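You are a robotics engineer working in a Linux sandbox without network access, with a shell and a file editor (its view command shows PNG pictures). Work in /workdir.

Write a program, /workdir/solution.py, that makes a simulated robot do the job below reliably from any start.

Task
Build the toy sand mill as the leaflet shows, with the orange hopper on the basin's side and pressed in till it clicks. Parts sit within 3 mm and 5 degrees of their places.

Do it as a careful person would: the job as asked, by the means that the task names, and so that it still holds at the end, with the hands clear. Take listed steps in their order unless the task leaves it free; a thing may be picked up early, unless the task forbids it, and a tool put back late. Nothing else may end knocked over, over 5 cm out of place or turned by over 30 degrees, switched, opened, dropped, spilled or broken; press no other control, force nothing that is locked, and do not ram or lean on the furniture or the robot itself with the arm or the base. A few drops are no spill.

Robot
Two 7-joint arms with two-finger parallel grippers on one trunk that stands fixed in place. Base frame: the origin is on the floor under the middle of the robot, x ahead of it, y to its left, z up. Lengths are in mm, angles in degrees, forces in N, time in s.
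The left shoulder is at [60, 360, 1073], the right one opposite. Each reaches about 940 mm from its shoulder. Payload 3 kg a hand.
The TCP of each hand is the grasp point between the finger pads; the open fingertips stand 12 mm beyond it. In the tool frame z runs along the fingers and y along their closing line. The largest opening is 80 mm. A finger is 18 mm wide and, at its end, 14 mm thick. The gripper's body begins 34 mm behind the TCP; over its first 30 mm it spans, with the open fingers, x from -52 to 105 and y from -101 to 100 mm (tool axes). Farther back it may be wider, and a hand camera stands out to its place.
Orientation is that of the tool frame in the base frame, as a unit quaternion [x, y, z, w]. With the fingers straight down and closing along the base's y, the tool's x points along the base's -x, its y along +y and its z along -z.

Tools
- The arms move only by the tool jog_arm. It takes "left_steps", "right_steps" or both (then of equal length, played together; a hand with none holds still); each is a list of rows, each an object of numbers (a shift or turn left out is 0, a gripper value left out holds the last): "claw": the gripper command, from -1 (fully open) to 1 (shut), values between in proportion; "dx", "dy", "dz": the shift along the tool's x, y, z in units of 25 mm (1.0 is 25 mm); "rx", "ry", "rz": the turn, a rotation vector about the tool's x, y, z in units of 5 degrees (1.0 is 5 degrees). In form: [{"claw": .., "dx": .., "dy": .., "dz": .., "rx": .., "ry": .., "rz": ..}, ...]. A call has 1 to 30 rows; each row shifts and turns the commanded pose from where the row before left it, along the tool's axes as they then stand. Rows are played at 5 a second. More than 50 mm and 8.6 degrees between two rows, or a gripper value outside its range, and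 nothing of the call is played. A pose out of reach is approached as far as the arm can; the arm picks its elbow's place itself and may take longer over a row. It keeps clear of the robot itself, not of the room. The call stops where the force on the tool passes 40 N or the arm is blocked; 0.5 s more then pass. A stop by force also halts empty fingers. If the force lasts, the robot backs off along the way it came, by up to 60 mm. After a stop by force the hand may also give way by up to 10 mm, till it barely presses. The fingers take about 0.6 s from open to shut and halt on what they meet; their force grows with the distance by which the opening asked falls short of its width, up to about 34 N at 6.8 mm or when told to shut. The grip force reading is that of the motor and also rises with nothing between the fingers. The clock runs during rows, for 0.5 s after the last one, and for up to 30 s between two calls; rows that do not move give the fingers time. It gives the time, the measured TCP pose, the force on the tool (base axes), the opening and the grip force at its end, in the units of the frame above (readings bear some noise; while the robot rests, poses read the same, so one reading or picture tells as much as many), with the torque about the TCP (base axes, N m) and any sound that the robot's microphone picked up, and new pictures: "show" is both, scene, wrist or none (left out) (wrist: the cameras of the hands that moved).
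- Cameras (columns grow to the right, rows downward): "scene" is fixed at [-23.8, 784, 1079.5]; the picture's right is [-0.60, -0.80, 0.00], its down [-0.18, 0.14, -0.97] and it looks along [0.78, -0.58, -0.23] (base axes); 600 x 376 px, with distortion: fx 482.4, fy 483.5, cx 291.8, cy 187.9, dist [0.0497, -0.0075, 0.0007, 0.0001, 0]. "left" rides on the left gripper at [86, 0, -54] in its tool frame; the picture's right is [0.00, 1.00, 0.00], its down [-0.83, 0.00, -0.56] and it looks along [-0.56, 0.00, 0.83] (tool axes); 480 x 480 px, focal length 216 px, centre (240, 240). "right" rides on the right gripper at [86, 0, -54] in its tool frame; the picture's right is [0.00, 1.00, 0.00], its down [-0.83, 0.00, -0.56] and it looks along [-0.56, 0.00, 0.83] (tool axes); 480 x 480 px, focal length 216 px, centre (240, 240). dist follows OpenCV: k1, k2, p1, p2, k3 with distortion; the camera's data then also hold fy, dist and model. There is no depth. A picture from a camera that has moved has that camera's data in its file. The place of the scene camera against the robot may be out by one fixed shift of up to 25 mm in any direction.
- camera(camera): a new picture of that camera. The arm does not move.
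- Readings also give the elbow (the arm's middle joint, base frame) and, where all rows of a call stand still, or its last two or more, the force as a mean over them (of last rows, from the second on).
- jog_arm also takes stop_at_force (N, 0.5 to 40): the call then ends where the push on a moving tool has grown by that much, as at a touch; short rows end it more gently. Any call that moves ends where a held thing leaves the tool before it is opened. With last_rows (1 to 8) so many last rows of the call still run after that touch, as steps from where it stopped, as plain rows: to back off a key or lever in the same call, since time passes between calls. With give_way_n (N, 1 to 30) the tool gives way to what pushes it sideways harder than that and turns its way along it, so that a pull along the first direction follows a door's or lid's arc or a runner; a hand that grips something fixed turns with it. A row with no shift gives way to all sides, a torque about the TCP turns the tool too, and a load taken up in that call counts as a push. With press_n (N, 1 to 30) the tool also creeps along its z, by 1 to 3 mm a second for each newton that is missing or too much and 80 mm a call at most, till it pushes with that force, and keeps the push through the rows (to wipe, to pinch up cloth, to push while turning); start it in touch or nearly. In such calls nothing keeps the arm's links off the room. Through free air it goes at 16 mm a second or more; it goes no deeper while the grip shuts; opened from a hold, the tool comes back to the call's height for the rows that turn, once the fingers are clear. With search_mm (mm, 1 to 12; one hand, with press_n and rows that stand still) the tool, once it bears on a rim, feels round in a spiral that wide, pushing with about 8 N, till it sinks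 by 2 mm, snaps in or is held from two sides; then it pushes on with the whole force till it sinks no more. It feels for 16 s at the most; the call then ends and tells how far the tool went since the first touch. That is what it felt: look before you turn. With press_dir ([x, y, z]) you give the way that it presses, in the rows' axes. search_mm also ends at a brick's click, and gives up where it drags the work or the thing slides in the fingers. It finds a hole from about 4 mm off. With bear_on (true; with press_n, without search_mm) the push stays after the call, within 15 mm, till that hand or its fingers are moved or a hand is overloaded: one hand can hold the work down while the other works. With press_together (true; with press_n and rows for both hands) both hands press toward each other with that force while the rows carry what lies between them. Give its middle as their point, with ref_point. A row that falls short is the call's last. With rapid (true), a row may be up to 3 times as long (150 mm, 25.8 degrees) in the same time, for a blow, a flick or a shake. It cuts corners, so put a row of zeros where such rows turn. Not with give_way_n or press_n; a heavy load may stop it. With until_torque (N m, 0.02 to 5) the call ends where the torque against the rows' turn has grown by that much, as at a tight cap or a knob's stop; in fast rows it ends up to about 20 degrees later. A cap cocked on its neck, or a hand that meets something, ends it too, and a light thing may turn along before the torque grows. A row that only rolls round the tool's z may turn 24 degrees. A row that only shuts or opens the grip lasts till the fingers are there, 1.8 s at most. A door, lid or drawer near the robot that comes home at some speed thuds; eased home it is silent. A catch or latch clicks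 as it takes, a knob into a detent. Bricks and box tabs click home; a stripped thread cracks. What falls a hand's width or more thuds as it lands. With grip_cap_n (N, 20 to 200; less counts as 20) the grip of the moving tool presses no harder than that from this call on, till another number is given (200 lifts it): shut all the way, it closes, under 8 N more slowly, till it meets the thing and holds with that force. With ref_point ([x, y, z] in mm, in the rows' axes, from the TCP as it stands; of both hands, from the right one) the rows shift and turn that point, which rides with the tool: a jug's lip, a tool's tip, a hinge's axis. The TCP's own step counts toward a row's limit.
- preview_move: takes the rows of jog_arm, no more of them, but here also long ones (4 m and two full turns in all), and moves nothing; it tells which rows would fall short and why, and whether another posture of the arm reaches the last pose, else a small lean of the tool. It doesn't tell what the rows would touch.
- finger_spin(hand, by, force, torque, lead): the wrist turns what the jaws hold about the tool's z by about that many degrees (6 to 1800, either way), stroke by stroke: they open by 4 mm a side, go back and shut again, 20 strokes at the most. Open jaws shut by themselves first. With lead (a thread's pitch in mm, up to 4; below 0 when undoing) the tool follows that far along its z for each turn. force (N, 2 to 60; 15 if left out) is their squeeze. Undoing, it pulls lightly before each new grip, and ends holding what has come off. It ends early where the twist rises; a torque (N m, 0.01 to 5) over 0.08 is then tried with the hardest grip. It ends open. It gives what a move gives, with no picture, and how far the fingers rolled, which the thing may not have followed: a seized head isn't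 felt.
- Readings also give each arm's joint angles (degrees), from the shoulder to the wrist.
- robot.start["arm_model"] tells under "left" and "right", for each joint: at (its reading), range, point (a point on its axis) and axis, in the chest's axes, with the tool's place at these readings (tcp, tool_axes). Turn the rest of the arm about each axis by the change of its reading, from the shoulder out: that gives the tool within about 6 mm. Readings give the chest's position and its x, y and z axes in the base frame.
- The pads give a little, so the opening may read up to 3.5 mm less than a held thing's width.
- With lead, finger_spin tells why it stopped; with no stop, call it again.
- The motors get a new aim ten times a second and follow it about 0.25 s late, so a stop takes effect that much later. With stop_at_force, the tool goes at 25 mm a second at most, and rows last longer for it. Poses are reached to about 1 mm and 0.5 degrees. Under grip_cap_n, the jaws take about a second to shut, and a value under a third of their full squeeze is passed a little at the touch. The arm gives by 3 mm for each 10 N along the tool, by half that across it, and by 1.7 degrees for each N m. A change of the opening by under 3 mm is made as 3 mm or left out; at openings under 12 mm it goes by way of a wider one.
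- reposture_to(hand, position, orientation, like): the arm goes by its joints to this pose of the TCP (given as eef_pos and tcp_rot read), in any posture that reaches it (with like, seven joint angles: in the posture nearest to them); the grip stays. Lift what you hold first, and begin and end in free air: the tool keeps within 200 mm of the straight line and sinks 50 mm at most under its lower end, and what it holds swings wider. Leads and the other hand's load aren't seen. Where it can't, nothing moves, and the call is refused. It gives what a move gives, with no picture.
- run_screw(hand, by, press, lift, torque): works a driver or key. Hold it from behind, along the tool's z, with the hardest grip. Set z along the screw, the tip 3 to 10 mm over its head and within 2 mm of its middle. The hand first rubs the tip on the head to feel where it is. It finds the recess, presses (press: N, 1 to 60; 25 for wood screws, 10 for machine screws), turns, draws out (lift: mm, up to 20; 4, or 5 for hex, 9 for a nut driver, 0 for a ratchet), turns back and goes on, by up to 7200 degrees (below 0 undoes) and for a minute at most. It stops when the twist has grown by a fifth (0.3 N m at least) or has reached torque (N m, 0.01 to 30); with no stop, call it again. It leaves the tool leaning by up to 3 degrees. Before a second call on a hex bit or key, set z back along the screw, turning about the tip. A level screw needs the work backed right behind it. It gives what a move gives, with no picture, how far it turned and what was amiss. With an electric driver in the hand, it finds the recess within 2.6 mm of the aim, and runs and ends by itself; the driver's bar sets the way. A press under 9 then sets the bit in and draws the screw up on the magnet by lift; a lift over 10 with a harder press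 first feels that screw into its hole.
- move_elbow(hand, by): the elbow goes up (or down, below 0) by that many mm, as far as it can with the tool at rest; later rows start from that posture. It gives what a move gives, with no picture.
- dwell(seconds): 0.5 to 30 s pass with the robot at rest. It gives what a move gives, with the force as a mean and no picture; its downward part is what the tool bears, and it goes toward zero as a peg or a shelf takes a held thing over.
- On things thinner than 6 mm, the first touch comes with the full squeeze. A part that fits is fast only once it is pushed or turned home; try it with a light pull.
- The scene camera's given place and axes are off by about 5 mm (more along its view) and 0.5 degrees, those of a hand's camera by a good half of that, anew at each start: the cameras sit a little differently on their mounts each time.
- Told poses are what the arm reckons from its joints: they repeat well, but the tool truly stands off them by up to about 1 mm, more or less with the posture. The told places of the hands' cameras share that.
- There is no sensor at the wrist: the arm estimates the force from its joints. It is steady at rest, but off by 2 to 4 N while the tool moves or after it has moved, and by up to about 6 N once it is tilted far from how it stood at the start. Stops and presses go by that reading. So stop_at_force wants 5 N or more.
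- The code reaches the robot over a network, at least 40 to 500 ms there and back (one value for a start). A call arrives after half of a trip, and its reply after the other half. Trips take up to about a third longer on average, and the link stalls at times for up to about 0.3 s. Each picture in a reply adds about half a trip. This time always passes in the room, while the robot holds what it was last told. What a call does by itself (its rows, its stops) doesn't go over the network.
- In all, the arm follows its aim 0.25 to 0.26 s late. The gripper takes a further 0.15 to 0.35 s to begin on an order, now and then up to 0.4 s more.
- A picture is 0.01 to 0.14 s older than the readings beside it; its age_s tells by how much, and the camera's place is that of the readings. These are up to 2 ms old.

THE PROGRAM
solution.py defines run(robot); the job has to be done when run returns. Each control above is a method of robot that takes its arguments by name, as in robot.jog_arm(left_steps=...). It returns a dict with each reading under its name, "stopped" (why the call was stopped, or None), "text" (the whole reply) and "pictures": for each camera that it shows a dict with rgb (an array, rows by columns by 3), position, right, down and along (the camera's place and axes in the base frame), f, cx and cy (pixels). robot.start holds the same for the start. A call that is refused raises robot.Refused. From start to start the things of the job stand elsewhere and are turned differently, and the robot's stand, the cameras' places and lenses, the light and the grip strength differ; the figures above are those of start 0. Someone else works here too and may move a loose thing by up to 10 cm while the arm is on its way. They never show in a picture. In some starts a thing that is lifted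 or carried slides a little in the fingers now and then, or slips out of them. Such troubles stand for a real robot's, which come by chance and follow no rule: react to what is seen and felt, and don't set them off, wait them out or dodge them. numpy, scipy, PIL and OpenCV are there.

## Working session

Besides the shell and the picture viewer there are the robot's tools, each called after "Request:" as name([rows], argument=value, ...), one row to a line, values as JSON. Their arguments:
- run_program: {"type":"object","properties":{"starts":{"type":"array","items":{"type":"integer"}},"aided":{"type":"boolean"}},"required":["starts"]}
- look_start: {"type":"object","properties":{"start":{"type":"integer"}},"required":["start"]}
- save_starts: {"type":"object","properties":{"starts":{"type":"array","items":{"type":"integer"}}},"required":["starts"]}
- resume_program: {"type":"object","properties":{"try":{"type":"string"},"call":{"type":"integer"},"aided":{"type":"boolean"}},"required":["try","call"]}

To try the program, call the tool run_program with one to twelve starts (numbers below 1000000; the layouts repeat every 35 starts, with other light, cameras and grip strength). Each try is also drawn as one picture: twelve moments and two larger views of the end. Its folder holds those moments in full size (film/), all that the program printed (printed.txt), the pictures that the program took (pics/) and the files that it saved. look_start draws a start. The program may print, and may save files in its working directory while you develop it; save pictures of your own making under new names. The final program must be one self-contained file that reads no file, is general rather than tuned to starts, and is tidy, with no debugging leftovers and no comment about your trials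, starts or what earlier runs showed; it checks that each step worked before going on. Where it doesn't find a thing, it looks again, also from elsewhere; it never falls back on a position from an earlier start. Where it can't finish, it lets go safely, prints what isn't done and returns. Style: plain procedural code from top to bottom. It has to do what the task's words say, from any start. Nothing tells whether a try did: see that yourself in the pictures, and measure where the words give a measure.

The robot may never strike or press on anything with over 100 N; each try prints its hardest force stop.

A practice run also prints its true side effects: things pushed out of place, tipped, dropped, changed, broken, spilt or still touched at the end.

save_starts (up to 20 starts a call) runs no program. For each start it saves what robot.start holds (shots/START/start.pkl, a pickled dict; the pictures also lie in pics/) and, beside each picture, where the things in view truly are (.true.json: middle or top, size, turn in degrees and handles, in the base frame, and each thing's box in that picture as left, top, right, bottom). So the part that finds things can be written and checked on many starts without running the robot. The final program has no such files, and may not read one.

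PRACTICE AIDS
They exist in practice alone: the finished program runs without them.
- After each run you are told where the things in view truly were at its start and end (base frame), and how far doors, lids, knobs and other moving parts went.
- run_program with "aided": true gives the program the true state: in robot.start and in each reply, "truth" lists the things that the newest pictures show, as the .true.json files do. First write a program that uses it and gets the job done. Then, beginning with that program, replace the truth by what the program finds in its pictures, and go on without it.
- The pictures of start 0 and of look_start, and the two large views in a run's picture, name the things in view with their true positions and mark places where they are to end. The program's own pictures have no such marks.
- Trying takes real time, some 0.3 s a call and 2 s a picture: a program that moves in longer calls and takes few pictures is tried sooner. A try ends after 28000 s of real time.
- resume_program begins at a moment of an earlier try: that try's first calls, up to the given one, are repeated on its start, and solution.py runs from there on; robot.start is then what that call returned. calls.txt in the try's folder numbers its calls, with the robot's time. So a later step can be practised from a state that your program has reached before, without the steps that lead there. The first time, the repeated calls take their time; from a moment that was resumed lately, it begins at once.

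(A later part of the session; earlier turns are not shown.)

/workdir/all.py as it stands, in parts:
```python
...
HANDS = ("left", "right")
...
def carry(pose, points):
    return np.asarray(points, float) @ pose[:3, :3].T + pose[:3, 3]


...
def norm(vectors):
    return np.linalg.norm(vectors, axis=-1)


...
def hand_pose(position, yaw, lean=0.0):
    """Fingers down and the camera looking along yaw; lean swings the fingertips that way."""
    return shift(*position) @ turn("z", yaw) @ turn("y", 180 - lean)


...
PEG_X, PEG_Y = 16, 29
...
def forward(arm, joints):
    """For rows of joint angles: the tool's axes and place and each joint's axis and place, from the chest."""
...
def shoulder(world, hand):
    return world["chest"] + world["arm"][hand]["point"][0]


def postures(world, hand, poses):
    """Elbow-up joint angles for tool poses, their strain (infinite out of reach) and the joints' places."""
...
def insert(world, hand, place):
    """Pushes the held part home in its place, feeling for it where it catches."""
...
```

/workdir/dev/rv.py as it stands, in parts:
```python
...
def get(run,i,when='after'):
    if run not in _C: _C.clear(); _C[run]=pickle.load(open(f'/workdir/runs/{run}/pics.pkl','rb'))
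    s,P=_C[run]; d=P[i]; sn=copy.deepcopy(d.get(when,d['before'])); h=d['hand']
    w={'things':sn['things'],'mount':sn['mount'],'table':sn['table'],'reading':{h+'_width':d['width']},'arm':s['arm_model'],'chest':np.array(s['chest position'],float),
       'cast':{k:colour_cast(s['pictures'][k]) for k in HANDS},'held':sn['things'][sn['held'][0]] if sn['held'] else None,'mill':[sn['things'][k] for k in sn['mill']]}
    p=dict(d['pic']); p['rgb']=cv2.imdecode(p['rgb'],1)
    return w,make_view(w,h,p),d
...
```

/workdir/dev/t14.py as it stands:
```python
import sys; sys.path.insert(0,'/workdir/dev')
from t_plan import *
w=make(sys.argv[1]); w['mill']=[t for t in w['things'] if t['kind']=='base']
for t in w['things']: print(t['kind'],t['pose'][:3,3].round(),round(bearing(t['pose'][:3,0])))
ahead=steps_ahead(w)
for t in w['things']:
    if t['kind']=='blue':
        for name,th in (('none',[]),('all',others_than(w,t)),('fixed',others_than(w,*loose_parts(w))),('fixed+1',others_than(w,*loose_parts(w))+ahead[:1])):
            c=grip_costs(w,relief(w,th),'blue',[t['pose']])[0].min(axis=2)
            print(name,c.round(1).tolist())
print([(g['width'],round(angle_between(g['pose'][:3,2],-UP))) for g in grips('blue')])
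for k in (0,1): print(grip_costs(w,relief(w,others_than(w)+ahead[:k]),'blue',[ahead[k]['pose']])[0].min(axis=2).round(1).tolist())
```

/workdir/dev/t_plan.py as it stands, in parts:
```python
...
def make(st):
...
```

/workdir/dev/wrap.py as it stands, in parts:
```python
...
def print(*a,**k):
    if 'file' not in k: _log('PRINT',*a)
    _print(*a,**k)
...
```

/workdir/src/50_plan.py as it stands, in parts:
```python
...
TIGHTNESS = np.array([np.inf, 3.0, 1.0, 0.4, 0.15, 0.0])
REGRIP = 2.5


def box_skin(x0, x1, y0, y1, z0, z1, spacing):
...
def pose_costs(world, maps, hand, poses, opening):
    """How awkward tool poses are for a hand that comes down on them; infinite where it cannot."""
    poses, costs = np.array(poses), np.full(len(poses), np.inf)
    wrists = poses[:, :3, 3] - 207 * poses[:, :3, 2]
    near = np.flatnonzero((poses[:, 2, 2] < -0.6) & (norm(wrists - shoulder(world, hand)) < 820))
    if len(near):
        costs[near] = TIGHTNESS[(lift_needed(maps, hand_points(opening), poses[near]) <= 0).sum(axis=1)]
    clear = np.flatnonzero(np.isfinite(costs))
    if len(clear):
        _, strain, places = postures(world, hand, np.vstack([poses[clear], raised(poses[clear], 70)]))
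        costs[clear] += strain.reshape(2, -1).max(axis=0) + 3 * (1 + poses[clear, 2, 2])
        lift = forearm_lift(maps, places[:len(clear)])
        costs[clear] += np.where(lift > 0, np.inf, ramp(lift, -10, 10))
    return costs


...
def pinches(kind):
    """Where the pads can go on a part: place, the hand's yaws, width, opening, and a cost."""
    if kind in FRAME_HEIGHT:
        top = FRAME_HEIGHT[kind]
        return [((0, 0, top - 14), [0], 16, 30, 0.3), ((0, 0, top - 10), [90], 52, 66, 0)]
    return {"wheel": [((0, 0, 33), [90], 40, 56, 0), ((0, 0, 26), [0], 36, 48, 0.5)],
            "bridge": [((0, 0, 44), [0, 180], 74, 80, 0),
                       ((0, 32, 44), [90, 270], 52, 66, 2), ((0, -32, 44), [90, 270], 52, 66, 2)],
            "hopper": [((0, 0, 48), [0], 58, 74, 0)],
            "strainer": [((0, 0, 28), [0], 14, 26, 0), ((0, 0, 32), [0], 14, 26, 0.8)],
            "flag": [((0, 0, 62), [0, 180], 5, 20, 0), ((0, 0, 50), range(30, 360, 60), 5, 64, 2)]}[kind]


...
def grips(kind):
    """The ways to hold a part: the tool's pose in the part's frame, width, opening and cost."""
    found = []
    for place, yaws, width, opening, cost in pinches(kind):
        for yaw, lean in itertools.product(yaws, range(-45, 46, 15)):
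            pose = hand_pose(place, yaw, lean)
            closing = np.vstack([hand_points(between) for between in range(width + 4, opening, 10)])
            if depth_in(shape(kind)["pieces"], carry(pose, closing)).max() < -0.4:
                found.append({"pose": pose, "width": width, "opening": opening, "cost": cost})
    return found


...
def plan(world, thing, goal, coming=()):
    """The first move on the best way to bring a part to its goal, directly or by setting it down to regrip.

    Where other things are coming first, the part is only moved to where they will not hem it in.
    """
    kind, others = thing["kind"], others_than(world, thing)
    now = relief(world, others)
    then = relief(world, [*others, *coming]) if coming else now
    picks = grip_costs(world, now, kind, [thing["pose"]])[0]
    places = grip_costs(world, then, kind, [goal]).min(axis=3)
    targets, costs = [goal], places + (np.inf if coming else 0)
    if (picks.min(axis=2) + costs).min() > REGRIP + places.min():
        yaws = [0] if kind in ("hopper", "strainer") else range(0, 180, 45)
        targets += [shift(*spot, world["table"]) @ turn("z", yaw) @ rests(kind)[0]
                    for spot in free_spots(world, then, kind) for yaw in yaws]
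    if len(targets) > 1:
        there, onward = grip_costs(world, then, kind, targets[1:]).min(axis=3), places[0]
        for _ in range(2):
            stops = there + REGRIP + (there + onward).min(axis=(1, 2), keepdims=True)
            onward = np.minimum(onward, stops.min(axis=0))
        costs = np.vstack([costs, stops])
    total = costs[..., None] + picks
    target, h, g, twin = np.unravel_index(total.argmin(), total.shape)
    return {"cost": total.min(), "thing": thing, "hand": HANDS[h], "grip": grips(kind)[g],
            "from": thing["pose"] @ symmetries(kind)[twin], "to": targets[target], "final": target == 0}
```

```bash
cd /workdir && python3 - <<'E'
p='src/50_plan.py'; s=open(p).read()
s=s.replace("(poses[:, 2, 2] < -0.6)","(poses[:, 2, 2] < -0.2)")
s=s.replace('''        return [((0, 0, top - 14), [0], 16, 30, 0.3), ((0, 0, top - 10), [90], 52, 66, 0)]
''','''        return [((0, 0, top - 14), [0], 16, 30, 0.3), ((0, 0, top - 10), [90], 52, 66, 0),
                ((-PEG_X, 0, top + 13), [30, 60, 120, 150, 210, 240, 300, 330], 8, 20, MAKESHIFT)]
''')
s=s.replace("REGRIP = 2.5\n","REGRIP = 2.5\nMAKESHIFT = 6\n")
s=s.replace("range(-45, 46, 15)","range(-60, 61, 15)")
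s=s.replace('''    targets, costs = [goal], places''','''    places[..., [grip["cost"] == MAKESHIFT for grip in grips(kind)]] = np.inf
    targets, costs = [goal], places''')
open(p,'w').write(s)
E
export OMP_NUM_THREADS=1 OPENBLAS_NUM_THREADS=1; python3 dev/t14.py 14 | tail -7 | cut -c1-700
```

```text
none [[inf, inf, inf, inf, inf, inf, inf, inf, inf, inf, inf, inf, inf, inf, inf, inf, inf, inf, inf, inf, inf, inf, inf, inf, inf, inf], [inf, inf, inf, inf, inf, inf, inf, inf, inf, inf, inf, inf, inf, inf, inf, inf, inf, inf, inf, inf, inf, inf, inf, inf, inf, inf]]
all [[inf, inf, inf, inf, inf, inf, inf, inf, inf, inf, inf, inf, inf, inf, inf, inf, inf, inf, inf, inf, inf, inf, inf, inf, inf, inf], [inf, inf, inf, inf, inf, inf, inf, inf, inf, inf, inf, inf, inf, inf, inf, inf, inf, inf, inf, inf, inf, inf, inf, inf, inf, inf]]
fixed [[inf, inf, inf, inf, inf, inf, inf, inf, inf, inf, inf, inf, inf, inf, inf, inf, inf, inf, inf, inf, inf, inf, inf, inf, inf, inf], [inf, inf, inf, inf, inf, inf, inf, inf, inf, inf, inf, inf, inf, inf, inf, inf, inf, inf, inf, inf, inf, inf, inf, inf, inf, inf]]
fixed+1 [[inf, inf, inf, inf, inf, inf, inf, inf, inf, inf, inf, inf, inf, inf, inf, inf, inf, inf, inf, inf, inf, inf, inf, inf, inf, inf], [inf, inf, inf, inf, inf, inf, inf, inf, inf, inf, inf, inf, inf, inf, inf, inf, inf, inf, inf, inf, inf, inf, inf, inf, inf, inf]]
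[(16, 60), (16, 45), (16, 30), (16, 15), (16, 0), (16, 15), (16, 30), (16, 45), (16, 60), (52, 60), (52, 45), (52, 30), (52, 15), (52, 0), (52, 15), (52, 30), (52, 45), (52, 60), (8, 0), (8, 0), (8, 0), (8, 0), (8, 0), (8, 0), (8, 0), (8, 0)]
[[1.8, 1.0, 0.7, 0.4, 0.3, 0.4, 0.7, 1.2, inf, inf, inf, 0.9, 0.1, 0.0, 0.1, inf, inf, inf, 3.0, 3.0, 3.0, 3.0, 3.0, 3.0, 3.0, 3.0], [inf, inf, inf, inf, inf, inf, inf, inf, inf, inf, 1.3, inf, inf, inf, inf, inf, inf, inf, inf, inf, inf, inf, inf, inf, inf, inf]]
[[4.6, inf, inf, inf, inf, inf, inf, inf, inf, inf, inf, inf, 0.5, 0.2, inf, inf, inf, inf, 3.2, 3.0, 3.0, 3.2, 3.4, 3.0, 3.0, 3.2], [inf, inf, inf, inf, inf, inf, inf, inf, inf, inf, inf, inf, 0.7, inf, inf, inf, inf, inf, inf, inf, inf, inf, inf, inf, inf, inf]]
```

View /workdir/shots/14/pics/000_scene.png

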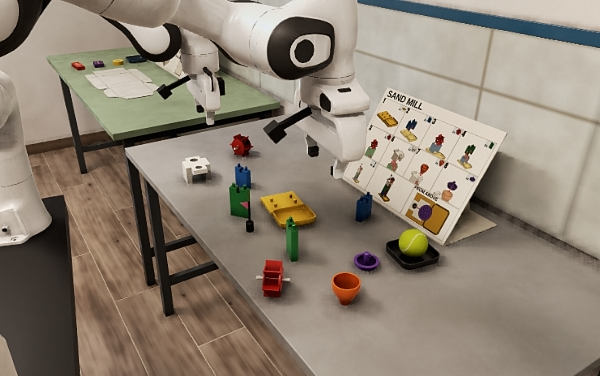

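```bash
cd /workdir && sed -i 's/top + 13), \[30/top + 16), [30/' src/50_plan.py && cat > dev/t14.py <<'E'
import sys; sys.path.insert(0,'/workdir/dev')
from t_plan import *
w=make(sys.argv[1]); w['mill']=[t for t in w['things'] if t['kind']=='base']
t=[t for t in w['things'] if t['kind']=='blue'][1]
for name,pl in (('peg',(-16,0,76)),('face',(0,0,46)),('faceend',(-14,0,50))):
  p=carry(t['pose'],pl); print(name,p.round(),norm(p-shoulder(w,'left')).round())
  for lean in (45,60,75):
    for up in (0,30,70):
      yaws=[-63,-48,-33,-18,-3,12,27]
      q,s,_=postures(w,'left',[hand_pose(p+[0,0,up],y+180,-lean) for y in yaws])
      print(lean,up,s.round(1),q[2].round())
E
export OMP_NUM_THREADS=1 OPENBLAS_NUM_THREADS=1; python3 dev/t14.py 14; python3 dev/t_plan.py 14; python3 - <<'E'
import sys; sys.path.insert(0,'/workdir/dev')
from t_plan import *
R=[]
for st in range(35):
    w=make(st)
    for t in w['things']:
        if t['kind'] not in('ball','leaflet'): R.append((round(min(norm((t['pose'][:3,3]-shoulder(w,h))[:2]) for h in HANDS)),st,t['kind']))
print(sorted(R)[::-1][:25])
E
```

```text
peg [874.  25. 823.] 915.0
45 0 [inf inf inf inf 0.2 0.6 inf] [  24.   72.    0.   55.   38.   10. -223.]
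45 30 [0.9 inf inf 0.5 0.1 0.3 inf] [  24.   68.    0.   59.   36.   10. -222.]
45 70 [0.7 inf inf 0.4 0.  0.2 inf] [  24.   62.    0.   63.   33.   12. -219.]
60 0 [0.7 0.3 inf inf 0.6 0.4 inf] [27. 76.  0. 45. 98.  5. 79.]
60 30 [0.3 0.1 inf inf 0.3 0.2 inf] [27. 71.  0. 50. 97.  5. 80.]
60 70 [0.1 0.  inf inf 0.1 0.1 0.6] [27. 66.  0. 55. 93.  5. 84.]
75 0 [1.1 inf inf inf inf inf inf] [ 23.  74.   0.  47. 110.  18.  28.]
75 30 [0.7 inf inf inf inf 1.1 inf] [ 23.  69.   0.  51. 110.  18.  29.]
75 70 [0.4 inf inf inf inf 0.9 0.5] [ 24.  64.   0.  54. 110.  16.  31.]
face [888.  32. 793.] 934.0
45 0 [inf inf inf 1.3 inf inf inf] [  23.   81.    0.   43.   32.   13. -219.]
45 30 [inf inf inf 0.6 0.6 inf inf] [  23.   75.    0.   49.   33.   13. -220.]
45 70 [inf inf inf 0.4 0.2 0.8 inf] [  23.   69.    0.   55.   32.   13. -219.]
60 0 [inf inf inf inf inf inf inf] [26. 85.  0. 42. 88.  6. 89.]
60 30 [inf 0.8 inf inf 1.1 1.  inf] [26. 80.  0. 42. 87.  6. 89.]
60 70 [0.8 0.3 1.  inf 0.5 0.4 inf] [26. 73.  0. 47. 88.  6. 89.]
75 0 [inf inf inf inf inf inf inf] [ 23.  83.   0.  42. 110.  18.  37.]
75 30 [inf inf inf inf inf 1.7 inf] [ 23.  79.   0.  42. 110.  17.  36.]
75 70 [0.9 inf inf inf inf 1.1 inf] [ 23.  72.   0.  45. 110.  15.  35.]
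faceend [876.  26. 797.] 924.0
45 0 [inf inf inf inf 0.6 inf inf] [  24.   77.    0.   50.   37.   10. -223.]
45 30 [inf inf inf 0.5 0.2 0.6 inf] [  24.   72.    0.   55.   37.   10. -223.]
45 70 [0.9 inf inf 0.4 0.1 0.3 inf] [  24.   66.    0.   60.   35.   11. -221.]
60 0 [inf 0.8 inf inf 1.1 0.9 inf] [27. 82.  0. 42. 96.  5. 81.]
60 30 [0.7 0.3 inf inf 0.5 0.4 inf] [27. 76.  0. 45. 97.  6. 80.]
60 70 [0.3 0.1 inf inf 0.2 0.1 1. ] [27. 70.  0. 51. 95.  5. 82.]
75 0 [inf inf inf inf inf 1.9 inf] [ 23.  79.   0.  42. 110.  18.  30.]
75 30 [1.  inf inf inf inf 1.3 inf] [ 23.  74.   0.  47. 110.  18.  29.]
75 70 [0.6 inf inf inf inf 1.  1. ] [ 23.  68.   0.  52. 110.  17.  30.]
14 .blu:l8/30/10.3> .......str:r14/30/2.7 fla:l5/0/3.4  11 86
[(891, 14, 'blue'), (885, 1, 'hopper'), (884, 27, 'blue'), (869, 21, 'hopper'), (867, 25, 'hopper'), (854, 27, 'wheel'), (851, 3, 'hopper'), (845, 13, 'hopper'), (843, 24, 'blue'), (837, 10, 'flag'), (835, 34, 'bridge'), (834, 22, 'hopper'), (829, 4, 'green'), (827, 15, 'flag'), (823, 8, 'strainer'), (820, 19, 'hopper'), (817, 18, 'flag'), (816, 24, 'blue'), (816, 10, 'blue'), (812, 30, 'green'), (808, 25, 'flag'), (807, 15, 'hopper'), (806, 2, 'strainer'), (804, 19, 'bridge'), (803, 18, 'green')]
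```

```bash
cd /workdir && cat src/*.py dev/wrap.py > solution.py && python3 -c "import solution" && rm -f log.txt
```

```text
(no output)
```

Request:
run_program(starts=[0,1,2,14], aided=true)

```text
start 0: the program ran to its end; ended at 669 s after 367 calls; force stops 0; side effects: none; picture: runs/010_start0/film.png
truly, at the start (base frame, mm): yellow mill base middle [808.0, 330.0, 756.0], turned -61.0 degrees; blue side frame middle [600.0, 361.0, 779.0], turned 28.0 degrees; blue side frame middle [638.0, 447.0, 779.0], turned -122.0 degrees; red paddle wheel middle [782.0, 635.0, 777.0], turned -153.0 degrees; green side frame middle [558.0, 128.0, 791.0], turned -36.0 degrees; green side frame middle [714.0, 173.0, 791.0], turned 22.0 degrees; red paddle wheel middle [776.0, -210.0, 777.0], turned -55.0 degrees; white bridge middle [558.0, 519.0, 770.0], turned -163.0 degrees; purple strainer middle [821.0, 155.0, 761.0], turned -134.0 degrees; pink flag middle [663.0, 385.0, 787.0], turned 49.0 degrees; orange hopper middle [633.0, -44.0, 771.0], turned 10.0 degrees
truly, at the end (base frame, mm): yellow mill base middle [809.0, 330.0, 756.0], turned -61.0 degrees; blue side frame middle [769.0, 344.0, 793.0], turned -61.0 degrees; blue side frame middle [819.0, 372.0, 793.0], turned 119.0 degrees; red paddle wheel middle [794.0, 357.0, 809.0], turned 119.0 degrees; green side frame middle [769.0, 344.0, 865.0], turned -60.0 degrees; green side frame middle [819.0, 372.0, 865.0], turned -60.0 degrees; red paddle wheel middle [793.0, 358.0, 893.0], turned 120.0 degrees; white bridge middle [793.0, 361.0, 928.0], turned -61.0 degrees; purple strainer middle [805.0, 339.0, 1002.0], turned -132.0 degrees; pink flag middle [781.0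, 381.0, 986.0], turned -60.0 degrees; orange hopper middle [805.0, 339.0, 968.0], turned 5.0 degrees
Setback: the flag does not sit right
Setback: the flag does not sit right
Setback: the flag does not sit right

start 1: the program ran to its end; ended at 830 s after 402 calls; force stops 0; side effects: none; picture: runs/010_start1/film.png
truly, at the start (base frame, mm): yellow mill base middle [790.0, 181.0, 751.0], turned -1.0 degrees; blue side frame middle [640.0, 54.0, 774.0], turned 78.0 degrees; blue side frame middle [576.0, 248.0, 774.0], turned -96.0 degrees; red paddle wheel middle [762.0, 472.0, 772.0], turned 113.0 degrees; green side frame middle [709.0, 19.0, 786.0], turned 86.0 degrees; green side frame middle [613.0, 159.0, 786.0], turned -110.0 degrees; red paddle wheel middle [628.0, -128.0, 772.0], turned 116.0 degrees; white bridge middle [557.0, 401.0, 764.0], turned 21.0 degrees; purple strainer middle [737.0, -236.0, 755.0], turned 124.0 degrees; pink flag middle [853.0, 316.0, 781.0], turned -149.0 degrees; orange hopper middle [875.0, 16.0, 765.0], turned 134.0 degrees; tennis ball middle [901.0, -97.0, 775.0], turned 116.0 degrees; black trinket dish middle [901.0, -97.0, 748.0], turned -64.0 degrees
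truly, at the end (base frame, mm): yellow mill base middle [791.0, 181.0, 751.0], turned -1.0 degrees; blue side frame middle [760.0, 210.0, 788.0], turned 179.0 degrees; blue side frame middle [759.0, 152.0, 788.0], turned -1.0 degrees; red paddle wheel middle [760.0, 181.0, 888.0], turned -1.0 degrees; green side frame middle [760.0, 210.0, 860.0], turned 0.0 degrees; green side frame middle [759.0, 152.0, 860.0], turned 179.0 degrees; red paddle wheel middle [759.0, 180.0, 804.0], turned 180.0 degrees; white bridge middle [757.0, 180.0, 922.0], turned -1.0 degrees; purple strainer middle [781.0, 180.0, 997.0], turned 116.0 degrees; pink flag middle [735.0, 180.0, 980.0], turned 2.0 degrees; orange hopper middle [782.0, 180.0, 963.0], turned 155.0 degrees
Setback: the fingers met the orange hopper too soon
Setback: the purple strainer has been moved
Setback: the flag does not sit right
Setback: the flag stands a little elsewhere
Setback: the flag stands a little elsewhere
Setback: the flag does not sit right

start 2: the program ran to its end; ended at 825 s after 371 calls; force stops 0; side effects: none; picture: runs/010_start2/film.png
truly, at the start (base frame, mm): yellow mill base middle [501.0, 454.0, 756.0], turned -161.0 degrees; blue side frame middle [768.0, 443.0, 779.0], turned -159.0 degrees; blue side frame middle [776.0, 361.0, 779.0], turned -53.0 degrees; red paddle wheel middle [676.0, 676.0, 777.0], turned 24.0 degrees; green side frame middle [718.0, 344.0, 791.0], turned -12.0 degrees; green side frame middle [807.0, -145.0, 791.0], turned 111.0 degrees; red paddle wheel middle [690.0, -102.0, 777.0], turned -37.0 degrees; white bridge middle [471.0, 299.0, 769.0], turned 82.0 degrees; purple strainer middle [855.0, 228.0, 760.0], turned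 -170.0 degrees; pink flag middle [653.0, 550.0, 786.0], turned 37.0 degrees; orange hopper middle [690.0, 180.0, 770.0], turned -6.0 degrees; tennis ball middle [782.0, 72.0, 780.0], turned 69.0 degrees; black trinket dish middle [782.0, 72.0, 753.0], turned -111.0 degrees
truly, at the end (base frame, mm): yellow mill base middle [502.0, 455.0, 756.0], turned -161.0 degrees; blue side frame middle [541.0, 438.0, 793.0], turned -160.0 degrees; blue side frame middle [522.0, 493.0, 793.0], turned 19.0 degrees; red paddle wheel middle [531.0, 466.0, 809.0], turned 20.0 degrees; green side frame middle [542.0, 438.0, 865.0], turned 20.0 degrees; green side frame middle [522.0, 493.0, 865.0], turned -160.0 degrees; red paddle wheel middle [532.0, 466.0, 893.0], turned 20.0 degrees; white bridge middle [471.0, 299.0, 769.0], turned 82.0 degrees; purple strainer middle [855.0, 228.0, 760.0], turned -170.0 degrees; pink flag middle [653.0, 550.0, 786.0], turned 37.0 degrees; orange hopper middle [690.0, 180.0, 770.0], turned -6.0 degrees
Setback: the paddle wheel does not sit right
Setback: the paddle wheel is not in sight
Setback: the paddle wheel is not in sight
Setback: the paddle wheel is not in sight
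Setback: the paddle wheel is not in sight
Setback: the paddle wheel is not in sight
Setback: the paddle wheel is not in sight
Not done: the paddle wheel is not in its place.
Not done: the white bridge is not in its place.
Not done: the orange hopper is not in its place.
Not done: the purple strainer is not in its place.
Not done: the flag is not in its place.

start 14: the program ran to its end; ended at 1162 s after 502 calls; force stops 0; side effects: none; picture: runs/010_start14/film.png
truly, at the start (base frame, mm): yellow mill base middle [715.0, 140.0, 759.0], turned -91.0 degrees; blue side frame middle [651.0, 327.0, 782.0], turned 112.0 degrees; blue side frame middle [888.0, 32.0, 782.0], turned 27.0 degrees; red paddle wheel middle [720.0, 551.0, 781.0], turned 121.0 degrees; green side frame middle [592.0, 172.0, 794.0], turned -43.0 degrees; green side frame middle [646.0, -49.0, 794.0], turned -100.0 degrees; red paddle wheel middle [558.0, -154.0, 781.0], turned 60.0 degrees; white bridge middle [539.0, 433.0, 773.0], turned 91.0 degrees; purple strainer middle [788.0, -150.0, 764.0], turned 25.0 degrees; pink flag middle [585.0, 98.0, 790.0], turned 125.0 degrees; orange hopper middle [682.0, -244.0, 774.0], turned 163.0 degrees; tennis ball middle [904.0, -163.0, 784.0], turned 89.0 degrees; black trinket dish middle [904.0, -163.0, 757.0], turned -91.0 degrees
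truly, at the end (base frame, mm): yellow mill base middle [714.0, 140.0, 759.0], turned -91.0 degrees; blue side frame middle [744.0, 171.0, 796.0], turned 89.0 degrees; blue side frame middle [686.0, 171.0, 796.0], turned 89.0 degrees; red paddle wheel middle [715.0, 171.0, 812.0], turned 89.0 degrees; green side frame middle [686.0, 171.0, 868.0], turned -92.0 degrees; green side frame middle [744.0, 170.0, 868.0], turned -91.0 degrees; red paddle wheel middle [714.0, 171.0, 896.0], turned 89.0 degrees; white bridge middle [715.0, 173.0, 931.0], turned -91.0 degrees; purple strainer middle [715.0, 148.0, 1005.0], turned 53.0 degrees; pink flag middle [716.0, 196.0, 989.0], turned -89.0 degrees; orange hopper middle [714.0, 148.0, 971.0], turned -175.0 degrees
Setback: the orange hopper does not go home
Setback: the flag does not sit right
Setback: the flag does not sit right
Setback: the flag does not sit right
Setback: the flag does not sit right
Setback: the flag does not sit right
Setback: the flag does not sit right
```

```bash
cd /workdir; tail -qn1 runs/010_*/log.txt; grep -B22 -m1 "PRINT Setback: the flag" runs/010_start0/log.txt | grep -v PIC | sed 's/ q\[[^]]*\]//; s/jog_a //; s/\.0,/,/g; s/\.0\]/]/g; s/, /,/g' | cut -c1-220; echo; grep -B32 -m1 "PRINT Setback: the paddle" runs/010_start2/log.txt | grep "fit\|PIC\|held" | sed 's/ q\[[^]]*\]//; s/jog_a //; s/\.0,/,/g; s/\.0\]/]/g; s/, /,/g' | cut -c1-220
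```

```text
cpu 75.87065164100001
cpu 89.416246528
cpu 133.55444596100003
cpu 143.20055642100002
269 l line_up<insert {'stop_at_force': 7} t515.3 p[778,386.2,1019.7] F[-1.1,0.4,-0.5] w5.0 g34.1  
270 l insert<add_to_mill {'stop_at_force': 7} t517.8 p[777.9,386.2,1004.4] F[-1.4,0.1,1.6] w5.0 g34.2  
     held flag mid [780.6,380.8,985.5] yaw -60.3 tilt 3.6 in hand [-0.4,-0.2,62.2] like 0.66 | true [782,381,986] yaw -51.0 tilt 0 z [943,1029]
     fit follow locate 10 base mid [809.8,330.1,756.1] yaw -60.0 tilt 0.1 moved [0.2,0,0.6] [-0.1,-0.1,0.2] like 0.7 | true [809,330,756] yaw -61.0 tilt 0 z [744,769]
     fit locate insert 1 bridge mid [792.7,360.5,927.6] yaw -60.0 tilt 0.1 moved [-0,0.2,-0] [-0,-0,0] like 0.89 | true [793,361,928] yaw -60.0 tilt 0 z [902,954]
272 l set_fingers<let_go  t519.9 p[778,386.3,1003.4] F[-1.12,0.28,0.33] w19.9 g0.0  
273 l let_go<add_to_mill  t522.1 p[778,386.7,1053] F[-1,-0.6,-1] w19.9 g0.0  
     fit follow add_to_ 10 base mid [809.9,330.3,755.9] yaw -59.9 tilt 0.1 moved [0,0.3,0.4] [-0.1,-0,0.1] like 0.74 | true [809,330,756] yaw -61.0 tilt 0 z [744,769]
     fit add_to_ build 1 flag mid [781.6,380.9,985.7] yaw -52.0 tilt 0.3 moved [0.5,0.6,0.5] [0,-0.3,7.9] like 0.9 | true [782,381,986] yaw -51.0 tilt 0 z [943,1029]
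275 l travel<look_around  t523.4 p[778.1,387,1067.7] F[-1.7,0,-1.9] w19.9 g0.1  
276 l travel<look_around  t525.2 p[763.4,426.6,1068.8] F[-1.27,-0.66,-1.13] w80.0 g0.1  
278 l travel<look_around  t526.2 p[763.4,426.6,1068.7] F[-1.33,-0.12,-1.52] w80.0 g0.0  
279 l travel<look_around  t529.7 p[731.5,379.6,1056.7] F[-1.25,0.88,-0.8] w80.0 g0.0  
281 l travel<look_around  t530.8 p[731.5,379.6,1056.6] F[-0.99,0.96,-0.74] w80.0 g0.0  
282 l travel<look_around  t534.2 p[765.7,333.7,1058.4] F[-1.03,0.33,-0.67] w80.0 g0.1  
     fit follow add_to_ 10 base mid [809.4,330.2,756.2] yaw -60.2 tilt 0.2 moved [-0.4,-0.2,0.7] [-0.1,-0,-0.3] like 0.72 | true [809,330,756] yaw -61.0 tilt 0 z [744,769]
     fit add_to_ build 1 flag mid [781.9,380.6,985.4] yaw -51.7 tilt 0.1 moved [0.6,0.1,-0.2] [0.1,-0,8.4] like 0.95 | true [782,381,986] yaw -51.0 tilt 0 z [943,1029]
PRINT Setback: the flag does not sit right

172 PIC 47 left line_up<insert
     held wheel mid [534.7,466.4,970.8] yaw 19.2 tilt 3.5 in hand [0.8,-2.1,34.8] like 0.93 | true [535,467,970] yaw 19.0 tilt 4 z [934,1006]
     fit follow locate 6 base mid [502.4,454.8,755.6] yaw -160.1 tilt 0.0 moved [-0.4,-0.2,-0.3] [0,0,0.7] like 0.61 | true [502,455,756] yaw -161.0 tilt 0 z [743,768]
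     fit locate line_up 1 green mid [541.7,438.2,864.9] yaw -160.5 tilt 0.1 moved [-0.1,-0.1,0.1] [0.1,-0,-0.4] like 0.86 | true [542,438,865] yaw 20.0 tilt 0 z [817,912]
174 PIC 48 left line_up<insert
     held wheel mid [531.9,465.7,910.1] yaw 19.6 tilt 0.1 in hand [0.8,-2.1,34.8] like 0.89 | true [532,465,910] yaw 19.0 tilt 0 z [876,944]
     fit follow locate 6 base mid [502.7,455.6,755.6] yaw -160.7 tilt 0.0 moved [0.3,0.8,-0.3] [0,0,-0.6] like 0.76 | true [502,455,756] yaw -161.0 tilt 0 z [743,768]
     fit locate line_up 1 green mid [542,438.6,864.9] yaw -160.5 tilt 0.1 moved [0,-0.1,0.1] [0.1,-0,0.2] like 0.87 | true [542,438,865] yaw 20.0 tilt 0 z [817,912]
177 PIC 49 left insert<add_to_mill
     held wheel mid [532.5,465.6,893.4] yaw 19.6 tilt 0.2 in hand [0.8,-2.1,34.8] like 0.88 | true [532,466,893] yaw 19.0 tilt 0 z [859,927]
     fit follow locate 6 base mid [502.4,455.1,755.8] yaw -160.0 tilt 0.0 moved [-0.2,-0.5,-0.1] [0,0,0.7] like 0.77 | true [502,455,756] yaw -161.0 tilt 0 z [743,768]
     fit locate insert 1 green mid [542,438.5,865.2] yaw -160.0 tilt 0.1 moved [0,-0.1,0.2] [0.1,0,-0] like 0.92 | true [542,438,865] yaw 20.0 tilt 0 z [817,912]
180 PIC 50 left add_to_mill<build
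     fit follow add_to_ 6 base mid [502.8,454.8,755.7] yaw -160.2 tilt 0.0 moved [0.4,-0.3,-0.2] [-0,0,-0.2] like 0.69 | true [502,455,756] yaw -161.0 tilt 0 z [743,768]
     fit add_to_ build 1 wheel mid [533,465,894.3] yaw 19.1 tilt 1.6 moved [0.6,-0.4,1.2] [-0.3,-1.5,-0.7] like 0.32 | true [532,466,893] yaw 20.0 tilt 11 z [853,933]
183 PIC 51 left look_around<add_to_mill
186 PIC 52 left look_around<add_to_mill
189 PIC 53 left look_around<add_to_mill
     fit follow add_to_ 6 base mid [502.4,455.2,755.9] yaw -160.4 tilt 0.1 moved [-0.4,0.4,0] [-0.1,0,-0.3] like 0.7 | true [502,455,756] yaw -161.0 tilt 0 z [743,768]
     fit add_to_ build 1 wheel mid [531.9,465.8,893.2] yaw 19.3 tilt 2.3 moved [-0.2,0.2,-0.3] [0.1,-2.2,-0.2] like 0.44 | true [532,466,893] yaw 20.0 tilt 11 z [853,933]
```

```bash
cd /workdir && cat > dev/b.sh <<'E'
#!/bin/bash
# usage: b.sh run regex before after [filter-regex] [nth]
n=$(grep -n "$2" runs/$1/log.txt | sed -n "${6:-1}p" | cut -d: -f1)
a=$((n-$3)); [ $a -lt 1 ] && a=1
sed -n "${a},$((n+$4))p" runs/$1/log.txt | grep -E "${5:-.}" | sed 's/ q\[[^]]*\]//; s/jog_a //; s/\.0,/,/g; s/\.0\]/]/g; s/the force on the tool changed.*tool got/FORCE/; s/, /,/g; s/.stop_at_force.: /sf/; s/-0,/0,/g; s/-0\]/0]/g' | cut -c1-240
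E
chmod +x dev/b.sh; dev/b.sh 010_start1 "PRINT Setback: the fingers met" 12 32; echo; dev/b.sh 010_start14 "PRINT Setback: the orange" 75 3 "insert|press|held" | grep -v "PIC\|fit"
```

```text
     fit follow set_dow 1 green mid [700.6,344.7,785.6] yaw -0.1 tilt 0.0 moved [0.5,-0.4,0] [0,0,0] like 0.98 | true [700,345,786] yaw 0.0 tilt 0 z [738,833]
PLAN hopper mid [875.6,14.8,765.2] yaw 0.1 tilt 0.0 left width 58 lean 45 cost 7.2 to [760,0,737.9] yaw 0.0 tilt 0.0 False
56 l travel<pick_up  t148.2 p[699.9,345.2,873.2] F[-0.6,-1,1] w66.0 g0.1  
57 l travel<pick_up  t155.0 p[876.8,103.6,840.1] F[-0.5,1.2,0.1] w73.9 g0.0  
58 l travel<pick_up  t158.0 p[875.4,15.2,839.1] F[0.03,0.68,-0.09] w73.9 g0.1  
59 repos l travel<pick_up  t159.8 p[875.7,15.3,839.2] F[0.4,-0.2,-0.5] w73.9 g0.1  
60 PIC 12 left pick_up<build
     fit follow pick_up 1 hopper mid [875.2,16.2,765.2] yaw 164.7 tilt 0.0 moved [-0.4,1.4,0] [0,0,-0.4] like 0.46 | true [875,16,765] yaw 134.0 tilt 0 z [738,792]
61 l pick_up<build {sf8} t163.5 p[879.1,14.7,801.2] F[-1.5,0.2,0.2] w73.9 g0.1  {'the left forearm leant on something,up to 35 N': '','hardest press of base,trunk or arm so far': '35 N'}
62 PIC 13 left pick_up<build
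     fit follow pick_up 1 hopper mid [875.1,16.3,765] yaw 163.3 tilt 0.0 moved [-0.1,0.2,-0.2] [0,0,-1.4] like 0.46 | true [875,16,765] yaw 134.0 tilt 0 z [738,792]
63 l pick_up<build {sf8} t165.5 p[875.7,14,797.2] F[-0.3,1,-0.1] w73.9 g0.1 stopped in row 3 (left hand): the arm was blocked (forearm on something outside); the commanded pose is now the measured one {'the left forearm leant on something,u
PRINT Setback: the fingers met the orange hopper too soon
PLAN blue mid [640,53.5,773.6] yaw 77.8 tilt 0.0 left width 52 lean 15 cost 0.6 to [759.8,210.1,751.9] yaw -0.9 tilt 0.1 True
64 l travel<pick_up  t169.1 p[875.3,14.5,837.5] F[0.9,-0.1,-1.2] w73.9 g0.0  {'the left forearm leant on something,up to 6 N': '','hardest press of base,trunk or arm so far': '46 N','stops so far': 1}
65 l travel<pick_up  t175.9 p[639.9,54.1,851] F[-0.77,-0.06,1.44] w66.0 g0.1  {'hardest press of base,trunk or arm so far': '46 N','stops so far': 1}
66 repos l travel<pick_up  t177.5 p[640.3,53.7,850.9] F[-3.3,-0.6,-0.7] w66.0 g0.0  {'hardest press of base,trunk or arm so far': '46 N','stops so far': 1}
67 PIC 14 left pick_up<build
     fit follow pick_up 1 blue mid [640.2,55,773.6] yaw -103.8 tilt 0.0 moved [0.1,1.5,0.1] [0,0,-1.5] like 0.96 | true [640,55,774] yaw 76.0 tilt 0 z [738,809]
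68 l pick_up<build {sf8} t181.5 p[639.8,55.5,787.7] F[-1.6,-0.3,0.9] w66.0 g0.1  {'hardest press of base,trunk or arm so far': '46 N','stops so far': 1}
69 PIC 15 left pick_up<build
     fit follow pick_up 1 blue mid [640.2,55.1,773.7] yaw -103.5 tilt 0.0 moved [0,0.1,0.1] [0,0,0.2] like 0.94 | true [640,55,774] yaw 76.0 tilt 0 z [738,809]
70 l set_fingers<pick_up  t183.5 p[639.8,55.5,788] F[-1.66,-0.25,1.02] w52.1 g36.4  {'hardest press of base,trunk or arm so far': '46 N','stops so far': 1}
71 l pick_up<build  t184.9 p[639.8,55.4,804] F[-2,0.3,0.4] w52.1 g36.2  {'hardest press of base,trunk or arm so far': '46 N','stops so far': 1}
72 l travel<bring_over  t186.1 p[640,55.1,822.4] F[-0.9,-0.1,1.2] w52.1 g36.2  {'hardest press of base,trunk or arm so far': '46 N','stops so far': 1}
73 l travel<bring_over  t190.1 p[759.7,209.9,840.3] F[-0.57,-2.67,0.39] w52.1 g36.2  {'hardest press of base,trunk or arm so far': '46 N','stops so far': 1}
74 PIC 16 left line_up<insert
     held blue mid [759.9,210.1,825.9] yaw -1.0 tilt 0.3 in hand [-13.2,0.2,48.1] like 0.93 | true [760,210,826] yaw 179.0 tilt 0 z [791,862]
     fit follow locate 1 base mid [790.5,181.3,750.8] yaw -0.9 tilt 0.1 moved [-0.4,0.7,0.3] [0,-0.1,0] like 0.91 | true [790,181,751] yaw -1.0 tilt 0 z [738,763]
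75 l line_up<insert {sf7} t192.7 p[759.3,209.9,819.5] F[-0.5,-0.8,0.9] w52.1 g36.2  {'hardest press of base,trunk or arm so far': '46 N','stops so far': 1}
76 PIC 17 left line_up<insert
     held blue mid [759.3,210.3,805] yaw -1.0 tilt 0.2 in hand [-13.2,0.2,48.1] like 0.92 | true [759,210,805] yaw 179.0 tilt 0 z [770,841]
     fit follow locate 1 base mid [790.9,181.5,750.9] yaw -0.9 tilt 0.1 moved [0.4,0.2,0.5] [0,-0.1,0] like 0.89 | true [790,181,751] yaw -1.0 tilt 0 z [738,763]
77 l line_up<insert {sf7} t194.6 p[760,210.2,817.5] F[-1.4,-0.3,1.4] w52.1 g36.3  {'hardest press of base,trunk or arm so far': '46 N','stops so far': 1}
78 l insert<add_to_mill {sf7} t196.8 p[759.6,210.1,811.3] F[-0.6,-1.8,1.7] w52.1 g36.2 stopped in row 7 (left hand): FORCE"}
79 l press<insert {'press_n': 8} t199.1 p[760.1,210,802.1] F[-0.9,-1.11,2.68] w52.1 g35.9  {'hardest press of base,trunk or arm so far': '46 N','stops so far': 1}
80 PIC 18 left insert<add_to_mill
     held blue mid [759.9,210.2,787.8] yaw -1.0 tilt 0.1 in hand [-13.2,0.2,48.1] like 0.87 | true [760,210,788] yaw 179.0 tilt 0 z [752,824]
     fit follow locate 1 base mid [791,180.9,751] yaw -1.0 tilt 0.1 moved [0.2,-0.7,0.5] [0,-0.1,-0.1] like 0.88 | true [791,181,751] yaw -1.0 tilt 0 z [738,763]
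81 l set_fingers<let_go  t201.7 p[759.9,210.1,802.1] F[-0.97,-0.92,1.2] w66.0 g0.0  {'hardest press of base,trunk or arm so far': '46 N','stops so far': 1}
82 l let_go<add_to_mill  t204.1 p[759.8,210.8,849] F[-0.1,-0.6,1.3] w66.0 g0.1  {'hardest press of base,trunk or arm so far': '46 N','stops so far': 1}
83 PIC 19 left add_to_mill<build
     fit follow add_to_ 1 base mid [791.1,181,750.8] yaw -1.0 tilt 0.0 moved [0.1,0.2,0.4] [0,0,0.1] like 0.9 | true [791,181,751] yaw -1.0 tilt 0 z [738,763]
     fit add_to_ build 1 blue mid [759.9,210.5,787.6] yaw -2.1 tilt 0.4 moved [-0.1,-0.1,-0.3] [-0.3,-0.2,-1.1] like 0.73 | true [760,210,788] yaw 179.0 tilt 0 z [752,823]
PLAN hopper mid [875.1,16.3,765] yaw 163.3 tilt 0.0 left width 58 lean 45 cost 6.1 to [610,15,737.9] yaw 0.0 tilt 0.0 False

     held hopper mid [712.3,147.4,1011.1] yaw 179.9 tilt 2.7 in hand [-27,0,41.3] like 0.66 | true [714,147,1011] yaw -158.0 tilt 0 z [984,1038]
208 r line_up<insert {sf7} t515.0 p[714.8,149.6,1010.9] F[0.7,0.1,3.1] w57.6 g32.2  
     held hopper mid [714.5,150.1,988.9] yaw 179.5 tilt 0.2 in hand [-27,0,41.3] like 0.62 | true [716,150,989] yaw -158.0 tilt 3 z [960,1018]
210 r line_up<insert {sf7} t517.6 p[714.8,149.6,1008.8] F[1.2,0.3,2.8] w57.6 g31.4  
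211 r insert<add_to_mill {sf7} t519.9 p[714.9,149.5,1005.7] F[0.7,0.5,3.3] w57.6 g31.7 stopped in row 6 (right hand): FORCE"}
212 r press<insert {'press_n': 8} t522.5 p[715,149.5,1005.6] F[0.45,-0.15,7.04] w57.6 g31.8  
     held hopper mid [715,150,983.5] yaw 179.5 tilt 0.4 in hand [-27,0,41.3] like 0.62 | true [717,150,983] yaw -158.0 tilt 3 z [954,1012]
214 r insert<add_to_mill  t525.0 p[714.9,149.6,1012.3] F[1.1,-0.1,2.2] w57.6 g32.0  
     held hopper mid [714.9,149.9,990.3] yaw 179.5 tilt 0.2 in hand [-27,0,41.3] like 0.62 | true [716,150,990] yaw -158.0 tilt 3 z [961,1019]
216 r line_up<insert {sf7} t527.6 p[714.7,149.8,1010.5] F[1.2,-0.1,2.4] w57.6 g31.9  
     held hopper mid [714.8,149.9,988.9] yaw -180.0 tilt 0.2 in hand [-27,0,41.3] like 0.64 | true [716,150,989] yaw -158.0 tilt 3 z [960,1018]
218 r line_up<insert {sf7} t530.2 p[715.8,149.1,1008.9] F[0.6,0,2.9] w57.6 g31.7  
219 r insert<add_to_mill {sf7} t532.5 p[715.2,149.3,1005.6] F[0.7,-0.1,3.2] w57.6 g31.9 stopped in row 6 (right hand): FORCE"}
220 r press<insert {'press_n': 8} t535.0 p[715.7,149.7,1005.7] F[0.26,-1.19,7.21] w57.6 g32.1  
     held hopper mid [715.7,149.8,983.5] yaw -180.0 tilt 0.1 in hand [-27,0,41.3] like 0.57 | true [717,150,983] yaw -158.0 tilt 3 z [954,1012]
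222 r insert<add_to_mill  t537.5 p[715.9,149.8,1011.9] F[1,-0.6,0.9] w57.6 g31.3  
     held hopper mid [715.6,150.1,990] yaw -180.0 tilt 0.1 in hand [-27,0,41.3] like 0.59 | true [717,150,990] yaw -158.0 tilt 3 z [961,1019]
224 r line_up<insert {sf7} t540.2 p[714.1,149.7,1010.6] F[1.7,-1,2.3] w57.6 g32.1  
     held hopper mid [714,149.6,988.8] yaw 179.5 tilt 0.1 in hand [-27,0,41.3] like 0.59 | true [716,149,989] yaw -158.0 tilt 3 z [960,1018]
226 r line_up<insert {sf7} t542.9 p[715.1,149.3,1009.7] F[0.9,-0.8,2.5] w57.6 g31.9  
227 r insert<add_to_mill {sf7} t545.1 p[715,149.2,1005.5] F[1.2,-1,3.6] w57.6 g32.5 stopped in row 6 (right hand): FORCE"}
228 r press<insert {'press_n': 8} t547.7 p[715.3,149.3,1005.5] F[1.24,-1.79,7.31] w57.6 g32.0  
229 r press<insert {'press_n': 10,'search_mm': 3} t564.9 p[715.8,146.3,1005.3] F[0.69,-1.14,10.36] w57.6 g32.4  {'the right tool went since the first touch': [0.3,-3.2,-0.1]}
     held hopper mid [715.7,146.4,983.4] yaw 179.4 tilt 0.7 in hand [-27,0,41.3] like 0.6 | true [717,146,983] yaw -158.0 tilt 4 z [954,1013]
231 r insert<add_to_mill  t567.4 p[715.7,146.5,1009.5] F[0.5,0.3,2] w57.6 g31.7  
     held hopper mid [715.3,146.5,987.3] yaw 179.9 tilt 0.2 in hand [-27,0,41.3] like 0.64 | true [717,146,987] yaw -158.0 tilt 3 z [958,1017]
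233 r line_up<insert {sf7} t570.0 p[715,149.4,1011.1] F[0.72,-0.16,1.79] w57.6 g31.7  
     held hopper mid [715,149.4,989.4] yaw 179.5 tilt 0.2 in hand [-27,0,41.3] like 0.61 | true [717,149,989] yaw -158.0 tilt 4 z [960,1019]
235 r line_up<insert {sf7} t572.6 p[715.5,149.3,1009.4] F[0.7,-0.1,2.9] w57.6 g31.9  
236 r insert<add_to_mill {sf7} t574.8 p[715.9,148.9,1005.2] F[-0.2,-0.2,4] w57.6 g31.9 stopped in row 6 (right hand): FORCE"}
237 r press<insert {'press_n': 8} t577.4 p[715.8,148.9,1005.1] F[-0.25,-0.48,7.19] w57.6 g31.5  
238 r press<insert {'press_n': 10,'search_mm': 3} t594.7 p[716.6,146.7,1005.2] F[0.26,-0.42,10.92] w57.6 g31.1  {'the right tool went since the first touch': [0.9,-2.4,-0.1]}
     held hopper mid [716.5,146.7,983.1] yaw -179.9 tilt 0.6 in hand [-27,0,41.3] like 0.58 | true [718,146,983] yaw -158.0 tilt 4 z [953,1013]
240 r insert<add_to_mill  t597.2 p[717,144.5,1009.3] F[0.8,-0.6,1.8] w57.6 g31.4  
```

```bash
cd /workdir && grep -E "^(57|58|59|61|63) " runs/010_start1/log.txt | cut -c1-170; grep -c leant runs/0*/log.txt; grep -n "hunt" runs/010_start1/log.txt | cut -c1-150| head -20; cat > dev/q.py <<'E'
import sys; sys.path.insert(0,'/workdir/dev')
from rv import *
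w,v,d=get(sys.argv[1],int(sys.argv[2]))
q=np.array([eval(sys.argv[3])],float)
sp,pl,ax,pts=forward(w['arm'][d['hand']],q)
print((pts[0]+w['chest']).round(), (pl+w['chest']).round(), sp.round(2), w['table']); print(ax.round(2))
for t in w['things']: print(t['kind'],t['pose'][:3,3].round(),t['lost'],end='; ')
E
python3 dev/q.py 010_start1 13 "$(grep '^63 ' runs/010_start1/log.txt | grep -o 'q\[[^]]*\]' | cut -c2-)"
```

```text
57 jog_a l travel<pick_up  t155.0 p[876.8, 103.6, 840.1] F[-0.5, 1.2, 0.1] w73.9 g0.0 q[3.0, 66.0, 22.0, 63.0, -54.0, 25.0, -78.0]  
58 jog_a l travel<pick_up  t158.0 p[875.4, 15.2, 839.1] F[0.03, 0.68, -0.09] w73.9 g0.1 q[8.0, 75.0, 25.0, 51.0, -66.0, 18.0, -132.0]  
59 repos l travel<pick_up  t159.8 p[875.7, 15.3, 839.2] F[0.4, -0.2, -0.5] w73.9 g0.1 q[20.0, 71.0, 1.0, 56.0, -31.0, 10.0, -146.0]  
61 jog_a l pick_up<build {'stop_at_force': 8} t163.5 p[879.1, 14.7, 801.2] F[-1.5, 0.2, 0.2] w73.9 g0.1 q[21.0, 80.0, 1.0, 46.0, -30.0, 10.0, -146.0]  {'the left forearm 
63 jog_a l pick_up<build {'stop_at_force': 8} t165.5 p[875.7, 14.0, 797.2] F[-0.3, 1.0, -0.1] w73.9 g0.1 q[21.0, 78.0, 1.0, 48.0, -31.0, 10.0, -146.0] stopped in row 3 (l
runs/007_start23/log.txt:0
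runs/009_start4/log.txt:0
runs/009_start7/log.txt:0
runs/010_start0/log.txt:0
runs/010_start1/log.txt:3
runs/010_start14/log.txt:0
runs/010_start2/log.txt:0
23:     hunt leaflet mid [1007.8, 195.3, 866.5] yaw 12.0 tilt 0.0 1.07 
24:     hunt green mid [709.6, 18.2, 783.1] yaw 86.8 tilt 0.0 0.92 | true [709.0, 19.0, 786.0] yaw 86.0 tilt 0 z [738.0, 833.0]
25:     hunt green mid [613.1, 158.5, 783.0] yaw -110.8 tilt 0.0 0.84 | true [613.0, 159.0, 786.0] yaw -110.0 tilt 0 z [738.0, 833.0]
26:     hunt blue mid [640.2, 53.1, 771.3] yaw 77.7 tilt 0.0 0.93 | true [640.0, 54.0, 774.0] yaw 78.0 tilt 0 z [738.0, 809.0]
27:     hunt blue mid [576.4, 247.7, 770.9] yaw 84.5 tilt 0.0 0.92 | true [576.0, 248.0, 774.0] yaw -96.0 tilt 0 z [738.0, 809.0]
29:     hunt wheel mid [628.4, -128.4, 772.2] yaw 115.4 tilt 0.0 0.86 | true [628.0, -128.0, 772.0] yaw 116.0 tilt 0 z [738.0, 806.0]
30:     hunt wheel mid [762.9, 471.6, 771.4] yaw -67.5 tilt 0.0 0.87 | true [762.0, 472.0, 772.0] yaw 113.0 tilt 0 z [738.0, 806.0]
31:     hunt ball mid [901.4, -97.5, 775.6] yaw 17.3 tilt 0.0 0.91 
32:     hunt base mid [790.9, 180.3, 750.5] yaw -0.9 tilt 0.0 0.79 | true [790.0, 181.0, 751.0] yaw -1.0 tilt 0 z [738.0, 763.0]
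33:     hunt hopper mid [876.2, 14.5, 766.1] yaw 1.1 tilt 0.0 0.88 | true [875.0, 16.0, 765.0] yaw 134.0 tilt 0 z [738.0, 792.0]
34:     hunt strainer mid [738.1, -237.3, 755.6] yaw 3.9 tilt 0.0 0.9 | true [737.0, -236.0, 755.0] yaw 124.0 tilt 0 z [738.0, 772.0]
35:     hunt bridge mid [557.9, 399.9, 764.5] yaw 20.9 tilt 0.0 0.94 | true [557.0, 401.0, 764.0] yaw 21.0 tilt 0 z [738.0, 790.0]
36:     hunt flag mid [854.2, 314.7, 781.0] yaw -147.5 tilt 0.0 0.66 | true [853.0, 316.0, 781.0] yaw -149.0 tilt 0 z [738.0, 824.0]
412:     hunt strainer mid [682.0, -319.5, 755.7] yaw 2.6 tilt 0.0 0.95 | true [682.0, -318.0, 755.0] yaw 122.0 tilt 0 z [738.0, 772.0]
[[  60.  360. 1073.]
 [  60.  360. 1073.]
 [ 349.  249. 1139.]
 [ 364.  242. 1058.]
 [ 698.  109.  899.]
 [ 698.  109.  899.]
 [ 808.   29.  876.]] [[877.  10. 806.]] [[[ 0.68 -0.26  0.69]
  [-0.19 -0.97 -0.18]
  [ 0.71 -0.   -0.7 ]]] 737.9410568044349
[[[ 0.    0.   -1.  ]
  [ 0.36  0.93  0.  ]
  [-0.91  0.35 -0.21]
  [ 0.36  0.93 -0.02]
  [-0.75  0.3   0.59]
  [ 0.59  0.7   0.4 ]
  [-0.69  0.18  0.7 ]]]
leaflet [936. 180. 735.] False; green [701. 345. 738.] False; green [613. 159. 738.] False; blue [640.  53. 738.] False; blue [576. 248. 738.] False; wheel [ 628. -128.  772.] False; wheel [763. 472. 772.] False; ball [901. -97. 739.] False; base [759. 181. 738.] False; hopper [875.  16. 738.] False; strainer [ 737. -237.  738.] False; bridge [561. 402. 738.] False; flag [860. 319. 738.] False; 
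```

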